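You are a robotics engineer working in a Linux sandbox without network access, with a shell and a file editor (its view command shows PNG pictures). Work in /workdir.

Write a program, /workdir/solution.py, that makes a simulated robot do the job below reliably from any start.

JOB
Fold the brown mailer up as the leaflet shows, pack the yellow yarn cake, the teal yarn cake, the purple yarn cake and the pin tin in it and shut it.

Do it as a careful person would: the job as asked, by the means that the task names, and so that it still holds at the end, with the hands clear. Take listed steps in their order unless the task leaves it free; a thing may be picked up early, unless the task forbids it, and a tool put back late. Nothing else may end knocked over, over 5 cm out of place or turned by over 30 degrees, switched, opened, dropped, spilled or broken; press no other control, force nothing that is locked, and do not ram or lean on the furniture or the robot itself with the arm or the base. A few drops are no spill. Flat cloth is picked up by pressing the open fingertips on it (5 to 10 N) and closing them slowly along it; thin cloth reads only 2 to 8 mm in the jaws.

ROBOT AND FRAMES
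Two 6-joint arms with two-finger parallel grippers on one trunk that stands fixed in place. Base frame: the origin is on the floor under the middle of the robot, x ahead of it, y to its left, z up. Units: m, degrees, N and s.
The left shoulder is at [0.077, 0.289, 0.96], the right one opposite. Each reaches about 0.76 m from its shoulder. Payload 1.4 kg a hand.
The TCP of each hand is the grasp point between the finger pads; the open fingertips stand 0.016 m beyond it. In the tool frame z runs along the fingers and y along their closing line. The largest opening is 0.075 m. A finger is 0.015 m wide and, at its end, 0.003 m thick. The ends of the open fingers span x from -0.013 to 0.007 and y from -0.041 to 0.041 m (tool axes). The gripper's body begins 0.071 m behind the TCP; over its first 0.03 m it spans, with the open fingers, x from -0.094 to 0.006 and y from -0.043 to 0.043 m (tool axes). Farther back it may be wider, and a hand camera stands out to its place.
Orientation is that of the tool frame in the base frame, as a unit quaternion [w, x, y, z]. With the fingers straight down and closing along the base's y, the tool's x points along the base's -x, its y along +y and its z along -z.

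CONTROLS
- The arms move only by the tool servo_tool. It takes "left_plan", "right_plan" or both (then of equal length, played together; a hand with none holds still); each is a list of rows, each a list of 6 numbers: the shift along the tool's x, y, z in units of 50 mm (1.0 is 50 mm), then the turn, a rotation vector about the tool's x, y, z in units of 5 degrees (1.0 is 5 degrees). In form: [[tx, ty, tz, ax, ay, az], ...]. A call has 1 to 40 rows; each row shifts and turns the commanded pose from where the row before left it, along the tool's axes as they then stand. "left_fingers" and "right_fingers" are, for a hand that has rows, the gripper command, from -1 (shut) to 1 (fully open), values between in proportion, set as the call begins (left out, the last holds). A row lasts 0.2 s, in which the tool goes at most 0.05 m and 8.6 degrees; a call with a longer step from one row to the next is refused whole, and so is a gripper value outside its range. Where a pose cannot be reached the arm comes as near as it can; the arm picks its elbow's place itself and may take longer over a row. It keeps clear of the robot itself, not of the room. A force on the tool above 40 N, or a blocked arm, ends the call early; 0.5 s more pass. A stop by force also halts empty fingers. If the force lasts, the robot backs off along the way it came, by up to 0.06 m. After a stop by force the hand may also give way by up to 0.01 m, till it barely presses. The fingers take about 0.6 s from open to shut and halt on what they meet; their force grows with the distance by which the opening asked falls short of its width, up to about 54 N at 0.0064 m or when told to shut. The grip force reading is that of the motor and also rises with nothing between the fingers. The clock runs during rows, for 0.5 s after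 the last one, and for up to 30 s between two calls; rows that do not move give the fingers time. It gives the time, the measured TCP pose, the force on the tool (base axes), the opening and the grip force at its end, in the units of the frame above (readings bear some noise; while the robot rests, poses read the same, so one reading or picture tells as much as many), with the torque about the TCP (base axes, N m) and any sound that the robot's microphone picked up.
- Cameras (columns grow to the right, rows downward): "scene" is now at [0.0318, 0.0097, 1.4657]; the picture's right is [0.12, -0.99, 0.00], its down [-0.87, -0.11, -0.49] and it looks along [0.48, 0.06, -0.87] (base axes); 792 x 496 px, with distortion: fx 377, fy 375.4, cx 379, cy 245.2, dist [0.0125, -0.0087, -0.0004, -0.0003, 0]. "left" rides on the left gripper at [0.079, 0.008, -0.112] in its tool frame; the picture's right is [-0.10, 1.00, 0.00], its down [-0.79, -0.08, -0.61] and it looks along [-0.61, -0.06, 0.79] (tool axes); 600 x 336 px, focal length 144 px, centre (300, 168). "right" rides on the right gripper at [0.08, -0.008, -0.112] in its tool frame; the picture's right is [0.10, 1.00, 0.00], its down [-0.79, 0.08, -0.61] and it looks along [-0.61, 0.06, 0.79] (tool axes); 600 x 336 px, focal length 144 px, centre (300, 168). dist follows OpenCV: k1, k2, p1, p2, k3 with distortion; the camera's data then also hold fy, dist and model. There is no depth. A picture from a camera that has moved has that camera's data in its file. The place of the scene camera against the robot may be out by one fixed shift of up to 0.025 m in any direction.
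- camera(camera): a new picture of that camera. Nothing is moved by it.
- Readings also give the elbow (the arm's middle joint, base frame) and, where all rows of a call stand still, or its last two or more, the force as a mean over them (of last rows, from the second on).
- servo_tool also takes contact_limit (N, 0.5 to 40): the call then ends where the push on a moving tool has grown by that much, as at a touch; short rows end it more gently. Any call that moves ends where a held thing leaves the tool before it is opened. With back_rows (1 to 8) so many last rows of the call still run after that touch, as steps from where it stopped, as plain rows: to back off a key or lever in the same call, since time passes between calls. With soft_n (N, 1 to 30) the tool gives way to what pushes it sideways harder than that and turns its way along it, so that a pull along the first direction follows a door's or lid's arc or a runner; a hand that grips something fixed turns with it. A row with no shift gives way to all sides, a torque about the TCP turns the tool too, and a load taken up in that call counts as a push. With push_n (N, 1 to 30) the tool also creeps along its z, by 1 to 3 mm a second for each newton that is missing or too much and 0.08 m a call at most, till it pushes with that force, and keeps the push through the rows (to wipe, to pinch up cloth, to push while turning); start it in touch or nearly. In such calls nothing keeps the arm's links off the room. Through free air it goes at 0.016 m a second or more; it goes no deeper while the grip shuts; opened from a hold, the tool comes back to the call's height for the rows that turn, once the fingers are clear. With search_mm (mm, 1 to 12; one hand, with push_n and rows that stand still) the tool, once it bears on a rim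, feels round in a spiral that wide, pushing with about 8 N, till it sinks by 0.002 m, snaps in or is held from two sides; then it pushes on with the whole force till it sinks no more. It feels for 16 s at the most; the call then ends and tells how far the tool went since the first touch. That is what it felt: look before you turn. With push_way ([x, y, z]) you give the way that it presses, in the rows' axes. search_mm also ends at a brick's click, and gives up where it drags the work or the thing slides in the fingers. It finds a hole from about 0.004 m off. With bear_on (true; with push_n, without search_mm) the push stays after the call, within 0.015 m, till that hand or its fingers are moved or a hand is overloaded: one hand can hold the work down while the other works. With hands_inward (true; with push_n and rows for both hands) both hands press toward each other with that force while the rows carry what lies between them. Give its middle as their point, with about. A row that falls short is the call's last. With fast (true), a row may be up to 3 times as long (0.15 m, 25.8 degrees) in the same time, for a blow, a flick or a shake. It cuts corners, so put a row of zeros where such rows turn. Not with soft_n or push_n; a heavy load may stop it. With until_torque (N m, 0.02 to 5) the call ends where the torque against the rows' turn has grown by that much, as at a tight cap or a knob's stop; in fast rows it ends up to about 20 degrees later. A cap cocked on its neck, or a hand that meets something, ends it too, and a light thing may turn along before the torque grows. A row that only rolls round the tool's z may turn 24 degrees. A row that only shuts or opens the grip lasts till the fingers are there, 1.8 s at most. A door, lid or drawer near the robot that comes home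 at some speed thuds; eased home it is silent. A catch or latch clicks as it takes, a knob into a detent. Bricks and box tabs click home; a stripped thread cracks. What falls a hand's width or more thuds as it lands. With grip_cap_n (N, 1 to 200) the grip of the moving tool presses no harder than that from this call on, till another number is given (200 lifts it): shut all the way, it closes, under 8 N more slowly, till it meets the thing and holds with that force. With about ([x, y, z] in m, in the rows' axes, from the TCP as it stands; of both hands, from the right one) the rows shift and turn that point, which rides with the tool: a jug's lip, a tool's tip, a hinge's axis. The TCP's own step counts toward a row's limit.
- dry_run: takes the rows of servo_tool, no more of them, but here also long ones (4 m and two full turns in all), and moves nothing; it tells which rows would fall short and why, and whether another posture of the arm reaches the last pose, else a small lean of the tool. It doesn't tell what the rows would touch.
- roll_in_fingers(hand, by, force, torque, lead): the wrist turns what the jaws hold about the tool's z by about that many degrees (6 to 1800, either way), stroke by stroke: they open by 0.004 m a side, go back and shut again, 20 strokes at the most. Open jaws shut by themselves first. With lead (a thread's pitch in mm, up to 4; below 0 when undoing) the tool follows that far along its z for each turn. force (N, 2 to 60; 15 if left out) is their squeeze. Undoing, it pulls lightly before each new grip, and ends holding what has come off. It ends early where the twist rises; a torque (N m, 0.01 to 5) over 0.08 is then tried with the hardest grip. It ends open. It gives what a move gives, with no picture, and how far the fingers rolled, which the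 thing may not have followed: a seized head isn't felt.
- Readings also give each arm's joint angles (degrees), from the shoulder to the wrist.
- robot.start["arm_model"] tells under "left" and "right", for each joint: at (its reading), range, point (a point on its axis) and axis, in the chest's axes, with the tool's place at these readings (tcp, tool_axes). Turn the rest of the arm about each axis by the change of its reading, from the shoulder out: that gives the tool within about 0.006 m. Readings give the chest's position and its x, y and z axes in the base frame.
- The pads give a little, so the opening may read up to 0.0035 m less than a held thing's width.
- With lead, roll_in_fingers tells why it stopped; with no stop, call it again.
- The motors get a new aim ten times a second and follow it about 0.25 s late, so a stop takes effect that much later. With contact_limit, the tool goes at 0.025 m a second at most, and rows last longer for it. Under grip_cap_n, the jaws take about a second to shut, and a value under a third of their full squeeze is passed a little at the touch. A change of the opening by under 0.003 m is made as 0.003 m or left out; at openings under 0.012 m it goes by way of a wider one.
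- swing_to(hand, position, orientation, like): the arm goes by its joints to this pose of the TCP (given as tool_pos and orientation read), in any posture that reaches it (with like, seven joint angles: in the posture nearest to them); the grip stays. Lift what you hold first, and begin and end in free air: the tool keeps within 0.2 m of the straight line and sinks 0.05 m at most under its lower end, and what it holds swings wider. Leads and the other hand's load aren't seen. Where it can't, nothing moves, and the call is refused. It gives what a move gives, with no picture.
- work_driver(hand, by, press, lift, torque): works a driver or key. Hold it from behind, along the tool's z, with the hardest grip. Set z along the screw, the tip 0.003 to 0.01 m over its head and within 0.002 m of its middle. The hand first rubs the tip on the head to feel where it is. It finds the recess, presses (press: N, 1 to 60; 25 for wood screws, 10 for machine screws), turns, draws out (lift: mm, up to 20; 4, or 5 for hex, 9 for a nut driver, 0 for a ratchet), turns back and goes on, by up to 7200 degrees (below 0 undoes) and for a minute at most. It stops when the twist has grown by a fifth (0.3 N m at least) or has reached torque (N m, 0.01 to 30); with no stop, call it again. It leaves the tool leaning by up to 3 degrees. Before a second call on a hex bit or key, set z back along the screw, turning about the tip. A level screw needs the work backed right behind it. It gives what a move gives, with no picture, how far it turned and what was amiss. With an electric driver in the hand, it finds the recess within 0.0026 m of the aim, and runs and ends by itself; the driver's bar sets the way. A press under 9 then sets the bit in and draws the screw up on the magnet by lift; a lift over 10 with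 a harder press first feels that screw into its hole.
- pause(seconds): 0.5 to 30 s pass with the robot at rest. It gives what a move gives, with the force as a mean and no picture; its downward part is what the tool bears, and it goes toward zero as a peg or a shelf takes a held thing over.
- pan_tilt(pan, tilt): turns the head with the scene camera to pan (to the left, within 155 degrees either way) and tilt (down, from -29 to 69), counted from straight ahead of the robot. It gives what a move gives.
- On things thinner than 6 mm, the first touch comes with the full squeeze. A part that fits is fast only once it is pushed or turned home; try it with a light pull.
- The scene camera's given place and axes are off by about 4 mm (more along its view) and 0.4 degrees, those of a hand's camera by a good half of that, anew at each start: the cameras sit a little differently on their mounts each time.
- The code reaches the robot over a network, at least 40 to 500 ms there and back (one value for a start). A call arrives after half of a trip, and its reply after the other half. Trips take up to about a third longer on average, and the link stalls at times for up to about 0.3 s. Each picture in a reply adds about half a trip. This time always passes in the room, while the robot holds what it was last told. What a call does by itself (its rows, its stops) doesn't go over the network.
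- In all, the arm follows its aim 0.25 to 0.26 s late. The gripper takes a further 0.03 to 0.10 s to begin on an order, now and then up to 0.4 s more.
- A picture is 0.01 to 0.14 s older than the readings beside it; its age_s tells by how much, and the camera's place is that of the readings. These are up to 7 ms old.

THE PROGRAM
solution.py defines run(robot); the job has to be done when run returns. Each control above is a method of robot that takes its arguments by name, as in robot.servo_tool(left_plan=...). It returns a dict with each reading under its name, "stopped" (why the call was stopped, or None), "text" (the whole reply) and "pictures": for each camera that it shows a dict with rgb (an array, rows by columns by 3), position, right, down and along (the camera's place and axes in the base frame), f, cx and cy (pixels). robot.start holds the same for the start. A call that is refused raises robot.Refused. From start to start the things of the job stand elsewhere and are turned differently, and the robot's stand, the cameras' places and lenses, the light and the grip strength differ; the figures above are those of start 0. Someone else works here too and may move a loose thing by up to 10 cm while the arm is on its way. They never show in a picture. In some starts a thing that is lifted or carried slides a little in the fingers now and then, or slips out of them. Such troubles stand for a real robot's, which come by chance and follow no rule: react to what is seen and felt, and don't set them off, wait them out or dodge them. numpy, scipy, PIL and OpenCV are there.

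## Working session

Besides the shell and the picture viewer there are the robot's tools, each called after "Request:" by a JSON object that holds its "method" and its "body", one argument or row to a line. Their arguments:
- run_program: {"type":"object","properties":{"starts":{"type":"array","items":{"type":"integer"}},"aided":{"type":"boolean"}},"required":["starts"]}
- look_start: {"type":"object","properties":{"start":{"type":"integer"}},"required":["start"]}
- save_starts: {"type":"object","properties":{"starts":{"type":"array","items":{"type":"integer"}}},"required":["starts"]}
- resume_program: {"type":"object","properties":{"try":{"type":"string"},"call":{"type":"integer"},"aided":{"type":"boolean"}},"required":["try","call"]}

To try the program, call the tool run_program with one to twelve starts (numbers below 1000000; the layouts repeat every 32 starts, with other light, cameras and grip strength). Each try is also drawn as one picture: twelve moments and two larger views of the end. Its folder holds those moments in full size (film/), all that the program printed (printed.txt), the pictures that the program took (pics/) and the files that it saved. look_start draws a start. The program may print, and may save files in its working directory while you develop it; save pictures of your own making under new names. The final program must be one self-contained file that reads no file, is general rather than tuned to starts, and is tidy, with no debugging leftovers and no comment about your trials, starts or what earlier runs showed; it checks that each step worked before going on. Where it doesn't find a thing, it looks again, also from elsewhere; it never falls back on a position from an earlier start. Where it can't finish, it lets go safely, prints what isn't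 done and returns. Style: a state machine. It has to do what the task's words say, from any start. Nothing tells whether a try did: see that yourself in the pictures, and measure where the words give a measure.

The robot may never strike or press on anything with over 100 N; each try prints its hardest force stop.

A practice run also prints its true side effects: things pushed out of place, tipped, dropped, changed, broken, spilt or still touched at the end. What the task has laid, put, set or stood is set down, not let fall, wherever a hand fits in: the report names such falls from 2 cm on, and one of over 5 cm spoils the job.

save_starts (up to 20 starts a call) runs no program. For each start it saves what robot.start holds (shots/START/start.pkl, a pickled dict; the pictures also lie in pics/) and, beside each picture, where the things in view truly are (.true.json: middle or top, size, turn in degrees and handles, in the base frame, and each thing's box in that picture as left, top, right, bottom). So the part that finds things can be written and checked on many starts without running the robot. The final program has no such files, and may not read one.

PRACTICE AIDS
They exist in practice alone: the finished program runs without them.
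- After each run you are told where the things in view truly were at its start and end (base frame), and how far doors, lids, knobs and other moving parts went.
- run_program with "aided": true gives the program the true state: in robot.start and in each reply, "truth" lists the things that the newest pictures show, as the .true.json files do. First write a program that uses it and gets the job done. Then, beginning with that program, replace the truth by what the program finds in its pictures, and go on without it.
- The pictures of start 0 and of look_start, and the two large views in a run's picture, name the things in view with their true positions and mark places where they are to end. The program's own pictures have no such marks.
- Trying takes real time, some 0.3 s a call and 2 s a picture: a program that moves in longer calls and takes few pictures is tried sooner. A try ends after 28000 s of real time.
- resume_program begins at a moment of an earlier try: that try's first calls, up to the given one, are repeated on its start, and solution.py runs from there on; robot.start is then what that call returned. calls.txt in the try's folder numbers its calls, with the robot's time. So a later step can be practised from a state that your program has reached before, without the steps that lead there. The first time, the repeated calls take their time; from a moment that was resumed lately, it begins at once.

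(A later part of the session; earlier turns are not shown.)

Request:
{"method": "run_program", "body": {
  "starts": [43,45,46,47,48,49,50,51,54],
  "aided": true
}}

```text
start 43: the program ran to its end; ended at 10 s after 6 calls; force stops 0; side effects: none; picture: runs/090_start43/film.png
truly, at the start (base frame, m): brown mailer middle [0.385, -0.04, 0.721], turned -139.0 degrees; yellow yarn cake middle [0.396, -0.382, 0.734], turned 116.0 degrees; brown mailer inside top [0.388, -0.043, 0.723], turned -139.0 degrees; teal yarn cake middle [0.467, -0.294, 0.734], turned 153.0 degrees; purple yarn cake middle [0.355, 0.219, 0.734], turned 116.0 degrees; pin tin middle [0.259, 0.143, 0.73], turned -126.0 degrees; brown mailer front wall middle [0.333, 0.02, 0.721], turned to 0.0 degrees (shut 90.0, open 0.0); brown mailer right lid wing middle [0.411, -0.231, 0.721], turned to 0.0 degrees (shut 90.0, open 0.0); brown mailer right back ear middle [0.348, -0.178, 0.721], turned to 0.0 degrees (shut 90.0, open 0.0); brown mailer left front ear middle [0.423, 0.097, 0.721], turned to -0.0 degrees (shut 90.0, open 0.0); brown mailer right front ear middle [0.244, -0.058, 0.721], turned to -0.0 degrees (shut 90.0, open 0.0); brown mailer left outer wall middle [0.48, 0.042, 0.721], turned to -0.0 degrees (shut 90.0, open 0.0); brown mailer right inner wall middle [0.246, -0.161, 0.721], turned to 0.0 degrees (shut 90.0, open 0.0); brown mailer right wall top middle [0.268, -0.142, 0.721], turned to 0.0 degrees (shut 90.0, open 0.0); brown mailer right outer wall middle [0.291, -0.122, 0.721], turned to -0.0 degrees (shut 90.0, open 0.0); brown mailer lid middle [0.49, -0.16, 0.721], turned to -0.0 degrees (shut 90.0, open 0.0)
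truly, at the end (base frame, m): brown mailer middle [0.385, -0.04, 0.721], turned -139.0 degrees; yellow yarn cake middle [0.396, -0.382, 0.734], turned 116.0 degrees; brown mailer inside top [0.388, -0.043, 0.723], turned -139.0 degrees; teal yarn cake middle [0.467, -0.294, 0.734], turned 153.0 degrees; purple yarn cake middle [0.355, 0.219, 0.734], turned 116.0 degrees; pin tin middle [0.259, 0.143, 0.73], turned -126.0 degrees; brown mailer right lid wing middle [0.411, -0.231, 0.721], turned to 0.0 degrees (shut 90.0, open 0.0); brown mailer right back ear middle [0.348, -0.178, 0.721], turned to 0.0 degrees (shut 90.0, open 0.0); brown mailer right inner wall middle [0.246, -0.161, 0.721], turned to 0.0 degrees (shut 90.0, open 0.0); brown mailer right wall top middle [0.268, -0.142, 0.721], turned to 0.0 degrees (shut 90.0, open 0.0); brown mailer right outer wall middle [0.291, -0.122, 0.721], turned to -0.0 degrees (shut 90.0, open 0.0); brown mailer tuck flap middle [0.539, -0.217, 0.721], turned to -0.0 degrees (shut 90.0, open 0.0); brown mailer lid middle [0.49, -0.16, 0.721], turned to -0.0 degrees (shut 90.0, open 0.0); brown mailer left front ear middle [0.423, 0.097, 0.721], turned to -0.0 degrees (shut 90.0, open 0.0); brown mailer right front ear middle [0.244, -0.058, 0.721], turned to -0.0 degrees (shut 90.0, open 0.0); brown mailer back wall middle [0.438, -0.101, 0.721], turned to -0.0 degrees (shut 90.0, open 0.0)
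truly, parts that move: brown mailer front wall turns from 90 (shut) to 0 (open) degrees: 0 at the start, 0 to 0 on the way, 0 at the end; brown mailer right lid wing turns from 90 (shut) to 0 (open) degrees: 0 at the start, 0 to 0 on the way, 0 at the end; brown mailer right back ear turns from 90 (shut) to 0 (open) degrees: 0 at the start, 0 to 0 on the way, 0 at the end; brown mailer left front ear turns from 90 (shut) to 0 (open) degrees: -0 at the start, -0 to -0 on the way, -0 at the end; brown mailer right front ear turns from 90 (shut) to 0 (open) degrees: -0 at the start, -0 to -0 on the way, -0 at the end; brown mailer left outer wall turns from 90 (shut) to 0 (open) degrees: -0 at the start, -0 to -0 on the way, -0 at the end; brown mailer right inner wall turns from 90 (shut) to 0 (open) degrees: 0 at the start, 0 to 0 on the way, 0 at the end; brown mailer right wall top turns from 90 (shut) to 0 (open) degrees: 0 at the start, 0 to 0 on the way, 0 at the end
END call 6

start 45: the program ran to its end; ended at 10 s after 6 calls; force stops 0; side effects: none; picture: runs/090_start45/film.png
truly, at the start (base frame, m): brown mailer middle [0.434, -0.09, 0.721], turned -180.0 degrees; yellow yarn cake middle [0.284, -0.463, 0.734], turned -94.0 degrees; brown mailer inside top [0.434, -0.094, 0.723], turned -180.0 degrees; teal yarn cake middle [0.247, -0.37, 0.734], turned 111.0 degrees; purple yarn cake middle [0.412, 0.133, 0.734], turned 98.0 degrees; pin tin middle [0.346, 0.186, 0.73], turned 96.0 degrees; brown mailer tuck flap middle [0.434, -0.325, 0.721], turned to -0.0 degrees (shut 90.0, open 0.0); brown mailer right lid wing middle [0.328, -0.251, 0.721], turned to 0.0 degrees (shut 90.0, open 0.0); brown mailer lid middle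 [0.434, -0.25, 0.721], turned to -0.0 degrees (shut 90.0, open 0.0); brown mailer right back ear middle [0.315, -0.17, 0.721], turned to 0.0 degrees (shut 90.0, open 0.0); brown mailer back wall middle [0.434, -0.171, 0.721], turned to -0.0 degrees (shut 90.0, open 0.0); brown mailer right front ear middle [0.315, -0.011, 0.721], turned to -0.0 degrees (shut 90.0, open 0.0); brown mailer left lid wing middle [0.54, -0.251, 0.721], turned to 0.0 degrees (shut 90.0, open 0.0); brown mailer right wall top middle [0.279, -0.091, 0.721], turned to 0.0 degrees (shut 90.0, open 0.0); brown mailer right inner wall middle [0.249, -0.091, 0.721], turned to 0.0 degrees (shut 90.0, open 0.0); brown mailer right outer wall middle [0.309, -0.091, 0.721], turned to -0.0 degrees (shut 90.0, open 0.0)
truly, at the end (base frame, m): brown mailer middle [0.434, -0.09, 0.721], turned -180.0 degrees; yellow yarn cake middle [0.284, -0.463, 0.734], turned -94.0 degrees; brown mailer inside top [0.434, -0.094, 0.723], turned -180.0 degrees; teal yarn cake middle [0.247, -0.37, 0.734], turned 111.0 degrees; purple yarn cake middle [0.412, 0.133, 0.734], turned 98.0 degrees; pin tin middle [0.346, 0.186, 0.73], turned 96.0 degrees; brown mailer right lid wing middle [0.328, -0.251, 0.721], turned to 0.0 degrees (shut 90.0, open 0.0); brown mailer tuck flap middle [0.434, -0.325, 0.721], turned to -0.0 degrees (shut 90.0, open 0.0); brown mailer lid middle [0.434, -0.25, 0.721], turned to -0.0 degrees (shut 90.0, open 0.0); brown mailer right back ear middle [0.315, -0.17, 0.721], turned to 0.0 degrees (shut 90.0, open 0.0); brown mailer back wall middle [0.434, -0.171, 0.721], turned to -0.0 degrees (shut 90.0, open 0.0); brown mailer left lid wing middle [0.54, -0.251, 0.721], turned to 0.0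 degrees (shut 90.0, open 0.0); brown mailer right wall top middle [0.279, -0.091, 0.721], turned to 0.0 degrees (shut 90.0, open 0.0); brown mailer right inner wall middle [0.249, -0.091, 0.721], turned to 0.0 degrees (shut 90.0, open 0.0); brown mailer right outer wall middle [0.309, -0.091, 0.721], turned to -0.0 degrees (shut 90.0, open 0.0); leaflet middle [0.625, 0.257, 0.853], turned -89.0 degrees
truly, parts that move: brown mailer tuck flap turns from 90 (shut) to 0 (open) degrees: -0 at the start, -0 to -0 on the way, -0 at the end; brown mailer right lid wing turns from 90 (shut) to 0 (open) degrees: 0 at the start, 0 to 0 on the way, 0 at the end; brown mailer lid turns from 90 (shut) to 0 (open) degrees: -0 at the start, -0 to -0 on the way, -0 at the end; brown mailer right back ear turns from 90 (shut) to 0 (open) degrees: 0 at the start, 0 to 0 on the way, 0 at the end; brown mailer back wall turns from 90 (shut) to 0 (open) degrees: -0 at the start, -0 to -0 on the way, -0 at the end; brown mailer right front ear turns from 90 (shut) to 0 (open) degrees: -0 at the start, -0 to -0 on the way, -0 at the end; brown mailer left lid wing turns from 90 (shut) to 0 (open) degrees: 0 at the start, 0 to 0 on the way, 0 at the end; brown mailer right wall top turns from 90 (shut) to 0 (open) degrees: 0 at the start, 0 to 0 on the way, 0 at the end
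END call 6

start 46: the program ran to its end; ended at 9 s after 6 calls; force stops 0; side effects: none; picture: runs/090_start46/film.png
truly, at the start (base frame, m): brown mailer middle [0.375, 0.047, 0.721], turned -106.0 degrees; yellow yarn cake middle [0.24, -0.193, 0.734], turned 156.0 degrees; brown mailer inside top [0.379, 0.046, 0.723], turned -106.0 degrees; teal yarn cake middle [0.423, -0.187, 0.734], turned 3.0 degrees; purple yarn cake middle [0.283, 0.32, 0.734], turned 106.0 degrees; pin tin middle [0.353, 0.299, 0.73], turned 97.0 degrees; brown mailer left front ear middle [0.333, 0.183, 0.721], turned to -0.0 degrees (shut 90.0, open 0.0); brown mailer left wall top middle [0.419, 0.196, 0.721], turned to 0.0 degrees (shut 90.0, open 0.0); brown mailer left inner wall middle [0.428, 0.224, 0.721], turned to 0.0 degrees (shut 90.0, open 0.0); brown mailer left outer wall middle [0.411, 0.167, 0.721], turned to -0.0 degrees (shut 90.0, open 0.0); brown mailer front wall middle [0.298, 0.07, 0.721], turned to 0.0 degrees (shut 90.0, open 0.0); brown mailer right front ear middle [0.266, -0.044, 0.721], turned to -0.0 degrees (shut 90.0, open 0.0); brown mailer right outer wall middle [0.34, -0.073, 0.721], turned to -0.0 degrees (shut 90.0, open 0.0); brown mailer left back ear middle [0.485, 0.138, 0.721], turned to 0.0 degrees (shut 90.0, open 0.0); brown mailer right wall top middle [0.331, -0.101, 0.721], turned to 0.0 degrees (shut 90.0, open 0.0); brown mailer right inner wall middle [0.323, -0.13, 0.721], turned to 0.0 degrees (shut 90.0, open 0.0)
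truly, at the end (base frame, m): brown mailer middle [0.375, 0.047, 0.721], turned -106.0 degrees; yellow yarn cake middle [0.24, -0.193, 0.734], turned 156.0 degrees; brown mailer inside top [0.379, 0.046, 0.723], turned -106.0 degrees; teal yarn cake middle [0.423, -0.187, 0.734], turned 3.0 degrees; purple yarn cake middle [0.283, 0.32, 0.734], turned 106.0 degrees; pin tin middle [0.353, 0.299, 0.73], turned 97.0 degrees; brown mailer left front ear middle [0.333, 0.183, 0.721], turned to -0.0 degrees (shut 90.0, open 0.0); brown mailer left inner wall middle [0.428, 0.224, 0.721], turned to 0.0 degrees (shut 90.0, open 0.0); brown mailer left wall top middle [0.419, 0.196, 0.721], turned to 0.0 degrees (shut 90.0, open 0.0); leaflet middle [0.594, 0.38, 0.853], turned -94.0 degrees; brown mailer right inner wall middle [0.323, -0.13, 0.721], turned to 0.0 degrees (shut 90.0, open 0.0); brown mailer left outer wall middle [0.411, 0.167, 0.721], turned to -0.0 degrees (shut 90.0, open 0.0); brown mailer right wall top middle [0.331, -0.101, 0.721], turned to 0.0 degrees (shut 90.0, open 0.0); brown mailer right outer wall middle [0.34, -0.073, 0.721], turned to -0.0 degrees (shut 90.0, open 0.0); brown mailer front wall middle [0.298, 0.07, 0.721], turned to 0.0 degrees (shut 90.0, open 0.0); brown mailer right back ear middle [0.418, -0.089, 0.721], turned to 0.0 degrees (shut 90.0, open 0.0)
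truly, parts that move: brown mailer left front ear turns from 90 (shut) to 0 (open) degrees: -0 at the start, -0 to -0 on the way, -0 at the end; brown mailer left wall top turns from 90 (shut) to 0 (open) degrees: 0 at the start, 0 to 0 on the way, 0 at the end; brown mailer left inner wall turns from 90 (shut) to 0 (open) degrees: 0 at the start, 0 to 0 on the way, 0 at the end; brown mailer left outer wall turns from 90 (shut) to 0 (open) degrees: -0 at the start, -0 to -0 on the way, -0 at the end; brown mailer front wall turns from 90 (shut) to 0 (open) degrees: 0 at the start, 0 to 0 on the way, 0 at the end; brown mailer right front ear turns from 90 (shut) to 0 (open) degrees: -0 at the start, -0 to -0 on the way, -0 at the end; brown mailer right outer wall turns from 90 (shut) to 0 (open) degrees: -0 at the start, -0 to -0 on the way, -0 at the end; brown mailer left back ear turns from 90 (shut) to 0 (open) degrees: 0 at the start, 0 to 0 on the way, 0 at the end
END call 6

start 47: the program ran to its end; ended at 8 s after 6 calls; force stops 0; side effects: none; picture: runs/090_start47/film.png
truly, at the start (base frame, m): brown mailer middle [0.414, -0.038, 0.721], turned -77.0 degrees; yellow yarn cake middle [0.305, -0.268, 0.734], turned 55.0 degrees; brown mailer inside top [0.418, -0.037, 0.723], turned -77.0 degrees; teal yarn cake middle [0.646, -0.208, 0.734], turned 55.0 degrees; purple yarn cake middle [0.406, 0.213, 0.734], turned -110.0 degrees; pin tin middle [0.367, 0.306, 0.73], turned 99.0 degrees; brown mailer right front ear middle [0.364, -0.172, 0.721], turned to -0.0 degrees (shut 90.0, open 0.0); brown mailer left inner wall middle [0.372, 0.141, 0.721], turned to 0.0 degrees (shut 90.0, open 0.0); brown mailer front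 wall middle [0.336, -0.057, 0.721], turned to 0.0 degrees (shut 90.0, open 0.0); brown mailer left wall top middle [0.379, 0.113, 0.721], turned to 0.0 degrees (shut 90.0, open 0.0); brown mailer left front ear middle [0.31, 0.059, 0.721], turned to -0.0 degrees (shut 90.0, open 0.0); brown mailer left outer wall middle [0.385, 0.083, 0.721], turned to -0.0 degrees (shut 90.0, open 0.0); brown mailer right outer wall middle [0.443, -0.16, 0.721], turned to -0.0 degrees (shut 90.0, open 0.0); brown mailer right wall top middle [0.45, -0.189, 0.721], turned to 0.0 degrees (shut 90.0, open 0.0); brown mailer right inner wall middle [0.456, -0.217, 0.721], turned to 0.0 degrees (shut 90.0, open 0.0); brown mailer left back ear middle [0.464, 0.095, 0.721], turned to 0.0 degrees (shut 90.0, open 0.0)
truly, at the end (base frame, m): brown mailer middle [0.414, -0.038, 0.721], turned -77.0 degrees; yellow yarn cake middle [0.305, -0.268, 0.734], turned 55.0 degrees; brown mailer inside top [0.418, -0.037, 0.723], turned -77.0 degrees; teal yarn cake middle [0.646, -0.208, 0.734], turned 55.0 degrees; purple yarn cake middle [0.406, 0.213, 0.734], turned -110.0 degrees; pin tin middle [0.367, 0.306, 0.73], turned 99.0 degrees; brown mailer right front ear middle [0.364, -0.172, 0.721], turned to -0.0 degrees (shut 90.0, open 0.0); brown mailer right inner wall middle [0.456, -0.217, 0.721], turned to 0.0 degrees (shut 90.0, open 0.0); brown mailer right wall top middle [0.45, -0.189, 0.721], turned to 0.0 degrees (shut 90.0, open 0.0); brown mailer left inner wall middle [0.372, 0.141, 0.721], turned to 0.0 degrees (shut 90.0, open 0.0); brown mailer right outer wall middle [0.443, -0.16, 0.721], turned to -0.0 degrees (shut 90.0, open 0.0); brown mailer left wall top middle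 [0.379, 0.113, 0.721], turned to 0.0 degrees (shut 90.0, open 0.0); leaflet middle [0.653, 0.369, 0.853], turned -75.0 degrees; brown mailer left outer wall middle [0.385, 0.083, 0.721], turned to -0.0 degrees (shut 90.0, open 0.0); brown mailer left front ear middle [0.31, 0.059, 0.721], turned to -0.0 degrees (shut 90.0, open 0.0); brown mailer front wall middle [0.336, -0.057, 0.721], turned to 0.0 degrees (shut 90.0, open 0.0)
truly, parts that move: brown mailer right front ear turns from 90 (shut) to 0 (open) degrees: -0 at the start, -0 to -0 on the way, -0 at the end; brown mailer left inner wall turns from 90 (shut) to 0 (open) degrees: 0 at the start, 0 to 0 on the way, 0 at the end; brown mailer front wall turns from 90 (shut) to 0 (open) degrees: 0 at the start, 0 to 0 on the way, 0 at the end; brown mailer left wall top turns from 90 (shut) to 0 (open) degrees: 0 at the start, 0 to 0 on the way, 0 at the end; brown mailer left front ear turns from 90 (shut) to 0 (open) degrees: -0 at the start, -0 to -0 on the way, -0 at the end; brown mailer left outer wall turns from 90 (shut) to 0 (open) degrees: -0 at the start, -0 to -0 on the way, -0 at the end; brown mailer right outer wall turns from 90 (shut) to 0 (open) degrees: -0 at the start, -0 to -0 on the way, -0 at the end; brown mailer right wall top turns from 90 (shut) to 0 (open) degrees: 0 at the start, 0 to 0 on the way, 0 at the end
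END call 6

start 48: the program ran to its end; ended at 10 s after 6 calls; force stops 0; side effects: none; picture: runs/090_start48/film.png
truly, at the start (base frame, m): brown mailer middle [0.334, -0.005, 0.721], turned -87.0 degrees; yellow yarn cake middle [0.262, -0.245, 0.734], turned 76.0 degrees; brown mailer inside top [0.338, -0.005, 0.723], turned -87.0 degrees; teal yarn cake middle [0.271, -0.344, 0.734], turned -15.0 degrees; purple yarn cake middle [0.434, 0.19, 0.734], turned -130.0 degrees; pin tin middle [0.357, 0.263, 0.73], turned 136.0 degrees; brown mailer left back ear middle [0.406, 0.118, 0.721], turned to 0.0 degrees (shut 90.0, open 0.0); brown mailer left inner wall middle [0.323, 0.178, 0.721], turned to 0.0 degrees (shut 90.0, open 0.0); brown mailer left wall top middle [0.325, 0.149, 0.721], turned to 0.0 degrees (shut 90.0, open 0.0); brown mailer left outer wall middle [0.326, 0.119, 0.721], turned to -0.0 degrees (shut 90.0, open 0.0); brown mailer left lid wing middle [0.488, 0.11, 0.721], turned to 0.0 degrees (shut 90.0, open 0.0); brown mailer left front ear middle [0.248, 0.108, 0.721], turned to -0.0 degrees (shut 90.0, open 0.0); brown mailer back wall middle [0.415, -0.001, 0.721], turned to -0.0 degrees (shut 90.0, open 0.0); brown mailer lid middle [0.493, 0.004, 0.721], turned to -0.0 degrees (shut 90.0, open 0.0); brown mailer right front ear middle [0.262, -0.128, 0.721], turned to -0.0 degrees (shut 90.0, open 0.0); brown mailer right wall top middle [0.343, -0.16, 0.721], turned to 0.0 degrees (shut 90.0, open 0.0)
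truly, at the end (base frame, m): brown mailer middle [0.334, -0.005, 0.721], turned -87.0 degrees; yellow yarn cake middle [0.262, -0.245, 0.734], turned 76.0 degrees; brown mailer inside top [0.338, -0.005, 0.723], turned -87.0 degrees; teal yarn cake middle [0.271, -0.344, 0.734], turned -15.0 degrees; purple yarn cake middle [0.434, 0.19, 0.734], turned -130.0 degrees; pin tin middle [0.357, 0.263, 0.73], turned 136.0 degrees; brown mailer left inner wall middle [0.323, 0.178, 0.721], turned to 0.0 degrees (shut 90.0, open 0.0); brown mailer right inner wall middle [0.345, -0.189, 0.721], turned to 0.0 degrees (shut 90.0, open 0.0); brown mailer right wall top middle [0.343, -0.16, 0.721], turned to 0.0 degrees (shut 90.0, open 0.0); brown mailer left wall top middle [0.325, 0.149, 0.721], turned to 0.0 degrees (shut 90.0, open 0.0); leaflet middle [0.607, 0.383, 0.853], turned -83.0 degrees; brown mailer right front ear middle [0.262, -0.128, 0.721], turned to -0.0 degrees (shut 90.0, open 0.0); brown mailer right outer wall middle [0.342, -0.13, 0.721], turned to -0.0 degrees (shut 90.0, open 0.0); brown mailer left outer wall middle [0.326, 0.119, 0.721], turned to -0.0 degrees (shut 90.0, open 0.0); brown mailer left front ear middle [0.248, 0.108, 0.721], turned to -0.0 degrees (shut 90.0, open 0.0); brown mailer left back ear middle [0.406, 0.118, 0.721], turned to 0.0 degrees (shut 90.0, open 0.0)
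truly, parts that move: brown mailer left back ear turns from 90 (shut) to 0 (open) degrees: 0 at the start, 0 to 0 on the way, 0 at the end; brown mailer left inner wall turns from 90 (shut) to 0 (open) degrees: 0 at the start, 0 to 0 on the way, 0 at the end; brown mailer left wall top turns from 90 (shut) to 0 (open) degrees: 0 at the start, 0 to 0 on the way, 0 at the end; brown mailer left outer wall turns from 90 (shut) to 0 (open) degrees: -0 at the start, -0 to -0 on the way, -0 at the end; brown mailer left lid wing turns from 90 (shut) to 0 (open) degrees: 0 at the start, 0 to 0 on the way, 0 at the end; brown mailer left front ear turns from 90 (shut) to 0 (open) degrees: -0 at the start, -0 to -0 on the way, -0 at the end; brown mailer back wall turns from 90 (shut) to 0 (open) degrees: -0 at the start, -0 to -0 on the way, -0 at the end; brown mailer lid turns from 90 (shut) to 0 (open) degrees: -0 at the start, -0 to -0 on the way, -0 at the end
END call 6

start 49: the program ran to its end; ended at 9 s after 6 calls; force stops 0; side effects: none; picture: runs/090_start49/film.png
truly, at the start (base frame, m): brown mailer middle [0.338, -0.087, 0.721], turned -105.0 degrees; yellow yarn cake middle [0.297, -0.374, 0.734], turned 97.0 degrees; brown mailer inside top [0.341, -0.088, 0.723], turned -105.0 degrees; teal yarn cake middle [0.476, -0.395, 0.734], turned -128.0 degrees; purple yarn cake middle [0.487, 0.2, 0.734], turned 55.0 degrees; pin tin middle [0.321, 0.263, 0.73], turned -59.0 degrees; brown mailer right outer wall middle [0.305, -0.208, 0.721], turned to -0.0 degrees (shut 90.0, open 0.0); brown mailer right wall top middle [0.297, -0.236, 0.721], turned to 0.0 degrees (shut 90.0, open 0.0); brown mailer left front ear middle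 [0.292, 0.048, 0.721], turned to -0.0 degrees (shut 90.0, open 0.0); brown mailer right back ear middle [0.383, -0.222, 0.721], turned to 0.0 degrees (shut 90.0, open 0.0); brown mailer right inner wall middle [0.289, -0.265, 0.721], turned to 0.0 degrees (shut 90.0, open 0.0); brown mailer left wall top middle [0.378, 0.063, 0.721], turned to 0.0 degrees (shut 90.0, open 0.0); brown mailer left inner wall middle [0.386, 0.091, 0.721], turned to 0.0 degrees (shut 90.0, open 0.0); brown mailer left outer wall middle [0.37, 0.034, 0.721], turned to -0.0 degrees (shut 90.0, open 0.0); brown mailer right front ear middle [0.23, -0.18, 0.721], turned to -0.0 degrees (shut 90.0, open 0.0); brown mailer right lid wing middle [0.465, -0.231, 0.721], turned to 0.0 degrees (shut 90.0, open 0.0)
truly, at the end (base frame, m): brown mailer middle [0.338, -0.087, 0.721], turned -105.0 degrees; yellow yarn cake middle [0.297, -0.374, 0.734], turned 97.0 degrees; brown mailer inside top [0.341, -0.088, 0.723], turned -105.0 degrees; teal yarn cake middle [0.476, -0.395, 0.734], turned -128.0 degrees; purple yarn cake middle [0.487, 0.2, 0.734], turned 55.0 degrees; pin tin middle [0.321, 0.263, 0.73], turned -59.0 degrees; brown mailer right inner wall middle [0.289, -0.265, 0.721], turned to 0.0 degrees (shut 90.0, open 0.0); brown mailer right wall top middle [0.297, -0.236, 0.721], turned to 0.0 degrees (shut 90.0, open 0.0); brown mailer right outer wall middle [0.305, -0.208, 0.721], turned to -0.0 degrees (shut 90.0, open 0.0); brown mailer right back ear middle [0.383, -0.222, 0.721], turned to 0.0 degrees (shut 90.0, open 0.0); brown mailer right front ear middle [0.23, -0.18, 0.721], turned to -0.0 degrees (shut 90.0, open 0.0); brown mailer right lid wing middle [0.465,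 -0.231, 0.721], turned to 0.0 degrees (shut 90.0, open 0.0); leaflet middle [0.64, 0.342, 0.853], turned -92.0 degrees; brown mailer back wall middle [0.415, -0.108, 0.721], turned to -0.0 degrees (shut 90.0, open 0.0); brown mailer left inner wall middle [0.386, 0.091, 0.721], turned to 0.0 degrees (shut 90.0, open 0.0); brown mailer front wall middle [0.26, -0.066, 0.721], turned to 0.0 degrees (shut 90.0, open 0.0)
truly, parts that move: brown mailer right outer wall turns from 90 (shut) to 0 (open) degrees: -0 at the start, -0 to -0 on the way, -0 at the end; brown mailer right wall top turns from 90 (shut) to 0 (open) degrees: 0 at the start, 0 to 0 on the way, 0 at the end; brown mailer left front ear turns from 90 (shut) to 0 (open) degrees: -0 at the start, -0 to -0 on the way, -0 at the end; brown mailer right back ear turns from 90 (shut) to 0 (open) degrees: 0 at the start, 0 to 0 on the way, 0 at the end; brown mailer right inner wall turns from 90 (shut) to 0 (open) degrees: 0 at the start, 0 to 0 on the way, 0 at the end; brown mailer left wall top turns from 90 (shut) to 0 (open) degrees: 0 at the start, 0 to 0 on the way, 0 at the end; brown mailer left inner wall turns from 90 (shut) to 0 (open) degrees: 0 at the start, 0 to 0 on the way, 0 at the end; brown mailer left outer wall turns from 90 (shut) to 0 (open) degrees: -0 at the start, -0 to -0 on the way, -0 at the end
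END call 6

start 50: the program ran to its end; ended at 9 s after 6 calls; force stops 0; side effects: none; picture: runs/090_start50/film.png
truly, at the start (base frame, m): brown mailer middle [0.301, -0.089, 0.721], turned -100.0 degrees; yellow yarn cake middle [0.253, -0.349, 0.734], turned 115.0 degrees; brown mailer inside top [0.304, -0.089, 0.723], turned -100.0 degrees; teal yarn cake middle [0.44, -0.342, 0.734], turned -105.0 degrees; purple yarn cake middle [0.259, 0.227, 0.734], turned 70.0 degrees; pin tin middle [0.362, 0.226, 0.73], turned -28.0 degrees; brown mailer left front ear middle [0.243, 0.041, 0.721], turned to -0.0 degrees (shut 90.0, open 0.0); brown mailer left outer wall middle [0.322, 0.035, 0.721], turned to -0.0 degrees (shut 90.0, open 0.0); brown mailer left wall top middle [0.327, 0.064, 0.721], turned to 0.0 degrees (shut 90.0, open 0.0); brown mailer left inner wall middle [0.332, 0.093, 0.721], turned to 0.0 degrees (shut 90.0, open 0.0); brown mailer left back ear middle [0.399, 0.015, 0.721], turned to 0.0 degrees (shut 90.0, open 0.0); brown mailer front wall middle [0.221, -0.075, 0.721], turned to 0.0 degrees (shut 90.0, open 0.0); brown mailer back wall middle [0.38, -0.102, 0.721], turned to -0.0 degrees (shut 90.0, open 0.0); brown mailer right outer wall middle [0.279, -0.212, 0.721], turned to -0.0 degrees (shut 90.0, open 0.0); brown mailer left lid wing middle [0.477, -0.011, 0.721], turned to 0.0 degrees (shut 90.0, open 0.0); brown mailer right wall top middle [0.274, -0.241, 0.721], turned to 0.0 degrees (shut 90.0, open 0.0)
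truly, at the end (base frame, m): brown mailer middle [0.301, -0.089, 0.721], turned -100.0 degrees; yellow yarn cake middle [0.253, -0.349, 0.734], turned 115.0 degrees; brown mailer inside top [0.304, -0.089, 0.723], turned -100.0 degrees; teal yarn cake middle [0.44, -0.342, 0.734], turned -105.0 degrees; purple yarn cake middle [0.259, 0.227, 0.734], turned 70.0 degrees; pin tin middle [0.362, 0.226, 0.73], turned -28.0 degrees; brown mailer right inner wall middle [0.269, -0.27, 0.721], turned to 0.0 degrees (shut 90.0, open 0.0); brown mailer right wall top middle [0.274, -0.241, 0.721], turned to 0.0 degrees (shut 90.0, open 0.0); brown mailer right outer wall middle [0.279, -0.212, 0.721], turned to -0.0 degrees (shut 90.0, open 0.0); brown mailer right back ear middle [0.358, -0.219, 0.721], turned to 0.0 degrees (shut 90.0, open 0.0); brown mailer right front ear middle [0.202, -0.192, 0.721], turned to -0.0 degrees (shut 90.0, open 0.0); brown mailer right lid wing middle [0.441, -0.221, 0.721], turned to 0.0 degrees (shut 90.0, open 0.0); leaflet middle [0.62, 0.349, 0.853], turned -92.0 degrees; brown mailer left inner wall middle [0.332, 0.093, 0.721], turned to 0.0 degrees (shut 90.0, open 0.0); brown mailer back wall middle [0.38, -0.102, 0.721], turned to -0.0 degrees (shut 90.0, open 0.0); brown mailer front wall middle [0.221, -0.075, 0.721], turned to 0.0 degrees (shut 90.0, open 0.0)
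truly, parts that move: brown mailer left front ear turns from 90 (shut) to 0 (open) degrees: -0 at the start, -0 to -0 on the way, -0 at the end; brown mailer left outer wall turns from 90 (shut) to 0 (open) degrees: -0 at the start, -0 to -0 on the way, -0 at the end; brown mailer left wall top turns from 90 (shut) to 0 (open) degrees: 0 at the start, 0 to 0 on the way, 0 at the end; brown mailer left inner wall turns from 90 (shut) to 0 (open) degrees: 0 at the start, 0 to 0 on the way, 0 at the end; brown mailer left back ear turns from 90 (shut) to 0 (open) degrees: 0 at the start, 0 to 0 on the way, 0 at the end; brown mailer front wall turns from 90 (shut) to 0 (open) degrees: 0 at the start, 0 to 0 on the way, 0 at the end; brown mailer back wall turns from 90 (shut) to 0 (open) degrees: -0 at the start, -0 to -0 on the way, -0 at the end; brown mailer right outer wall turns from 90 (shut) to 0 (open) degrees: -0 at the start, -0 to -0 on the way, -0 at the end
END call 6

start 51: the program ran to its end; ended at 9 s after 6 calls; force stops 0; side effects: none; picture: runs/090_start51/film.png
truly, at the start (base frame, m): brown mailer middle [0.516, -0.1, 0.721], turned 155.0 degrees; yellow yarn cake middle [0.57, -0.366, 0.734], turned 124.0 degrees; brown mailer inside top [0.515, -0.103, 0.723], turned 155.0 degrees; teal yarn cake middle [0.385, -0.388, 0.734], turned 76.0 degrees; purple yarn cake middle [0.427, 0.121, 0.734], turned -86.0 degrees; pin tin middle [0.52, 0.184, 0.73], turned 107.0 degrees; brown mailer right lid wing middle [0.352, -0.2, 0.721], turned to 0.0 degrees (shut 90.0, open 0.0); brown mailer right back ear middle [0.376, -0.121, 0.721], turned to 0.0 degrees (shut 90.0, open 0.0); brown mailer right inner wall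 middle [0.349, -0.022, 0.721], turned to 0.0 degrees (shut 90.0, open 0.0); brown mailer right wall top middle [0.376, -0.034, 0.721], turned to 0.0 degrees (shut 90.0, open 0.0); brown mailer lid middle [0.449, -0.244, 0.721], turned to -0.0 degrees (shut 90.0, open 0.0); brown mailer right outer wall middle [0.403, -0.047, 0.721], turned to -0.0 degrees (shut 90.0, open 0.0); brown mailer tuck flap middle [0.417, -0.312, 0.721], turned to -0.0 degrees (shut 90.0, open 0.0); brown mailer back wall middle [0.482, -0.173, 0.721], turned to -0.0 degrees (shut 90.0, open 0.0); brown mailer right front ear middle [0.442, 0.022, 0.721], turned to -0.0 degrees (shut 90.0, open 0.0); brown mailer left lid wing middle [0.545, -0.29, 0.721], turned to 0.0 degrees (shut 90.0, open 0.0)
truly, at the end (base frame, m): brown mailer middle [0.516, -0.1, 0.721], turned 155.0 degrees; yellow yarn cake middle [0.57, -0.366, 0.734], turned 124.0 degrees; brown mailer inside top [0.515, -0.103, 0.723], turned 155.0 degrees; teal yarn cake middle [0.385, -0.388, 0.734], turned 76.0 degrees; purple yarn cake middle [0.427, 0.121, 0.734], turned -86.0 degrees; pin tin middle [0.52, 0.184, 0.73], turned 107.0 degrees; brown mailer tuck flap middle [0.417, -0.312, 0.721], turned to -0.0 degrees (shut 90.0, open 0.0); brown mailer right lid wing middle [0.352, -0.2, 0.721], turned to 0.0 degrees (shut 90.0, open 0.0); brown mailer lid middle [0.449, -0.244, 0.721], turned to -0.0 degrees (shut 90.0, open 0.0); brown mailer left lid wing middle [0.545, -0.29, 0.721], turned to 0.0 degrees (shut 90.0, open 0.0); brown mailer right back ear middle [0.376, -0.121, 0.721], turned to 0.0 degrees (shut 90.0, open 0.0); brown mailer back wall middle [0.482, -0.173, 0.721], turned to -0.0 degrees (shut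 90.0, open 0.0); brown mailer left back ear middle [0.59, -0.221, 0.721], turned to 0.0 degrees (shut 90.0, open 0.0); brown mailer right outer wall middle [0.403, -0.047, 0.721], turned to -0.0 degrees (shut 90.0, open 0.0)
truly, parts that move: brown mailer right lid wing turns from 90 (shut) to 0 (open) degrees: 0 at the start, 0 to 0 on the way, 0 at the end; brown mailer right back ear turns from 90 (shut) to 0 (open) degrees: 0 at the start, 0 to 0 on the way, 0 at the end; brown mailer right inner wall turns from 90 (shut) to 0 (open) degrees: 0 at the start, 0 to 0 on the way, 0 at the end; brown mailer right wall top turns from 90 (shut) to 0 (open) degrees: 0 at the start, 0 to 0 on the way, 0 at the end; brown mailer lid turns from 90 (shut) to 0 (open) degrees: -0 at the start, -0 to -0 on the way, -0 at the end; brown mailer right outer wall turns from 90 (shut) to 0 (open) degrees: -0 at the start, -0 to -0 on the way, -0 at the end; brown mailer tuck flap turns from 90 (shut) to 0 (open) degrees: -0 at the start, -0 to -0 on the way, -0 at the end; brown mailer back wall turns from 90 (shut) to 0 (open) degrees: -0 at the start, -0 to -0 on the way, -0 at the end
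END call 6

start 54: the program ran to its end; ended at 7 s after 6 calls; force stops 0; side effects: none; picture: runs/090_start54/film.png
truly, at the start (base frame, m): brown mailer middle [0.409, -0.106, 0.721], turned -71.0 degrees; yellow yarn cake middle [0.573, -0.306, 0.734], turned -164.0 degrees; brown mailer inside top [0.413, -0.105, 0.723], turned -71.0 degrees; teal yarn cake middle [0.331, -0.372, 0.734], turned 157.0 degrees; purple yarn cake middle [0.468, 0.158, 0.734], turned -18.0 degrees; pin tin middle [0.413, 0.345, 0.73], turned -143.0 degrees; brown mailer right front ear middle [0.373, -0.244, 0.721], turned to -0.0 degrees (shut 90.0, open 0.0); leaflet middle [0.662, 0.287, 0.853], turned -95.0 degrees; brown mailer right inner wall middle [0.469, -0.281, 0.721], turned to 0.0 degrees (shut 90.0, open 0.0); brown mailer left inner wall middle [0.35, 0.068, 0.721], turned to 0.0 degrees (shut 90.0, open 0.0); brown mailer right wall top middle [0.459, -0.253, 0.721], turned to 0.0 degrees (shut 90.0, open 0.0)
truly, at the end (base frame, m): brown mailer middle [0.409, -0.106, 0.721], turned -71.0 degrees; yellow yarn cake middle [0.573, -0.306, 0.734], turned -164.0 degrees; brown mailer inside top [0.413, -0.105, 0.723], turned -71.0 degrees; teal yarn cake middle [0.331, -0.372, 0.734], turned 157.0 degrees; purple yarn cake middle [0.468, 0.158, 0.734], turned -18.0 degrees; pin tin middle [0.413, 0.345, 0.73], turned -143.0 degrees; brown mailer right front ear middle [0.373, -0.244, 0.721], turned to -0.0 degrees (shut 90.0, open 0.0); brown mailer right inner wall middle [0.469, -0.281, 0.721], turned to 0.0 degrees (shut 90.0, open 0.0); brown mailer right wall top middle [0.459, -0.253, 0.721], turned to 0.0 degrees (shut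 90.0, open 0.0); brown mailer right outer wall middle [0.45, -0.225, 0.721], turned to -0.0 degrees (shut 90.0, open 0.0); brown mailer front wall middle [0.333, -0.132, 0.721], turned to 0.0 degrees (shut 90.0, open 0.0); brown mailer right back ear middle [0.522, -0.193, 0.721], turned to 0.0 degrees (shut 90.0, open 0.0); brown mailer left inner wall middle [0.35, 0.068, 0.721], turned to 0.0 degrees (shut 90.0, open 0.0); leaflet middle [0.662, 0.287, 0.853], turned -95.0 degrees; brown mailer left wall top middle [0.36, 0.04, 0.721], turned to 0.0 degrees (shut 90.0, open 0.0)
truly, parts that move: brown mailer right front ear turns from 90 (shut) to 0 (open) degrees: -0 at the start, -0 to -0 on the way, -0 at the end; brown mailer right inner wall turns from 90 (shut) to 0 (open) degrees: 0 at the start, 0 to 0 on the way, 0 at the end; brown mailer left inner wall turns from 90 (shut) to 0 (open) degrees: 0 at the start, 0 to 0 on the way, 0 at the end; brown mailer right wall top turns from 90 (shut) to 0 (open) degrees: 0 at the start, 0 to 0 on the way, 0 at the end; brown mailer right outer wall turns from 90 (shut) to 0 (open) degrees: -0 at the start, -0 to -0 on the way, -0 at the end; brown mailer front wall turns from 90 (shut) to 0 (open) degrees: 0 at the start, 0 to 0 on the way, 0 at the end; brown mailer right back ear turns from 90 (shut) to 0 (open) degrees: 0 at the start, 0 to 0 on the way, 0 at the end; brown mailer left wall top turns from 90 (shut) to 0 (open) degrees: 0 at the start, 0 to 0 on the way, 0 at the end
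END call 6
```

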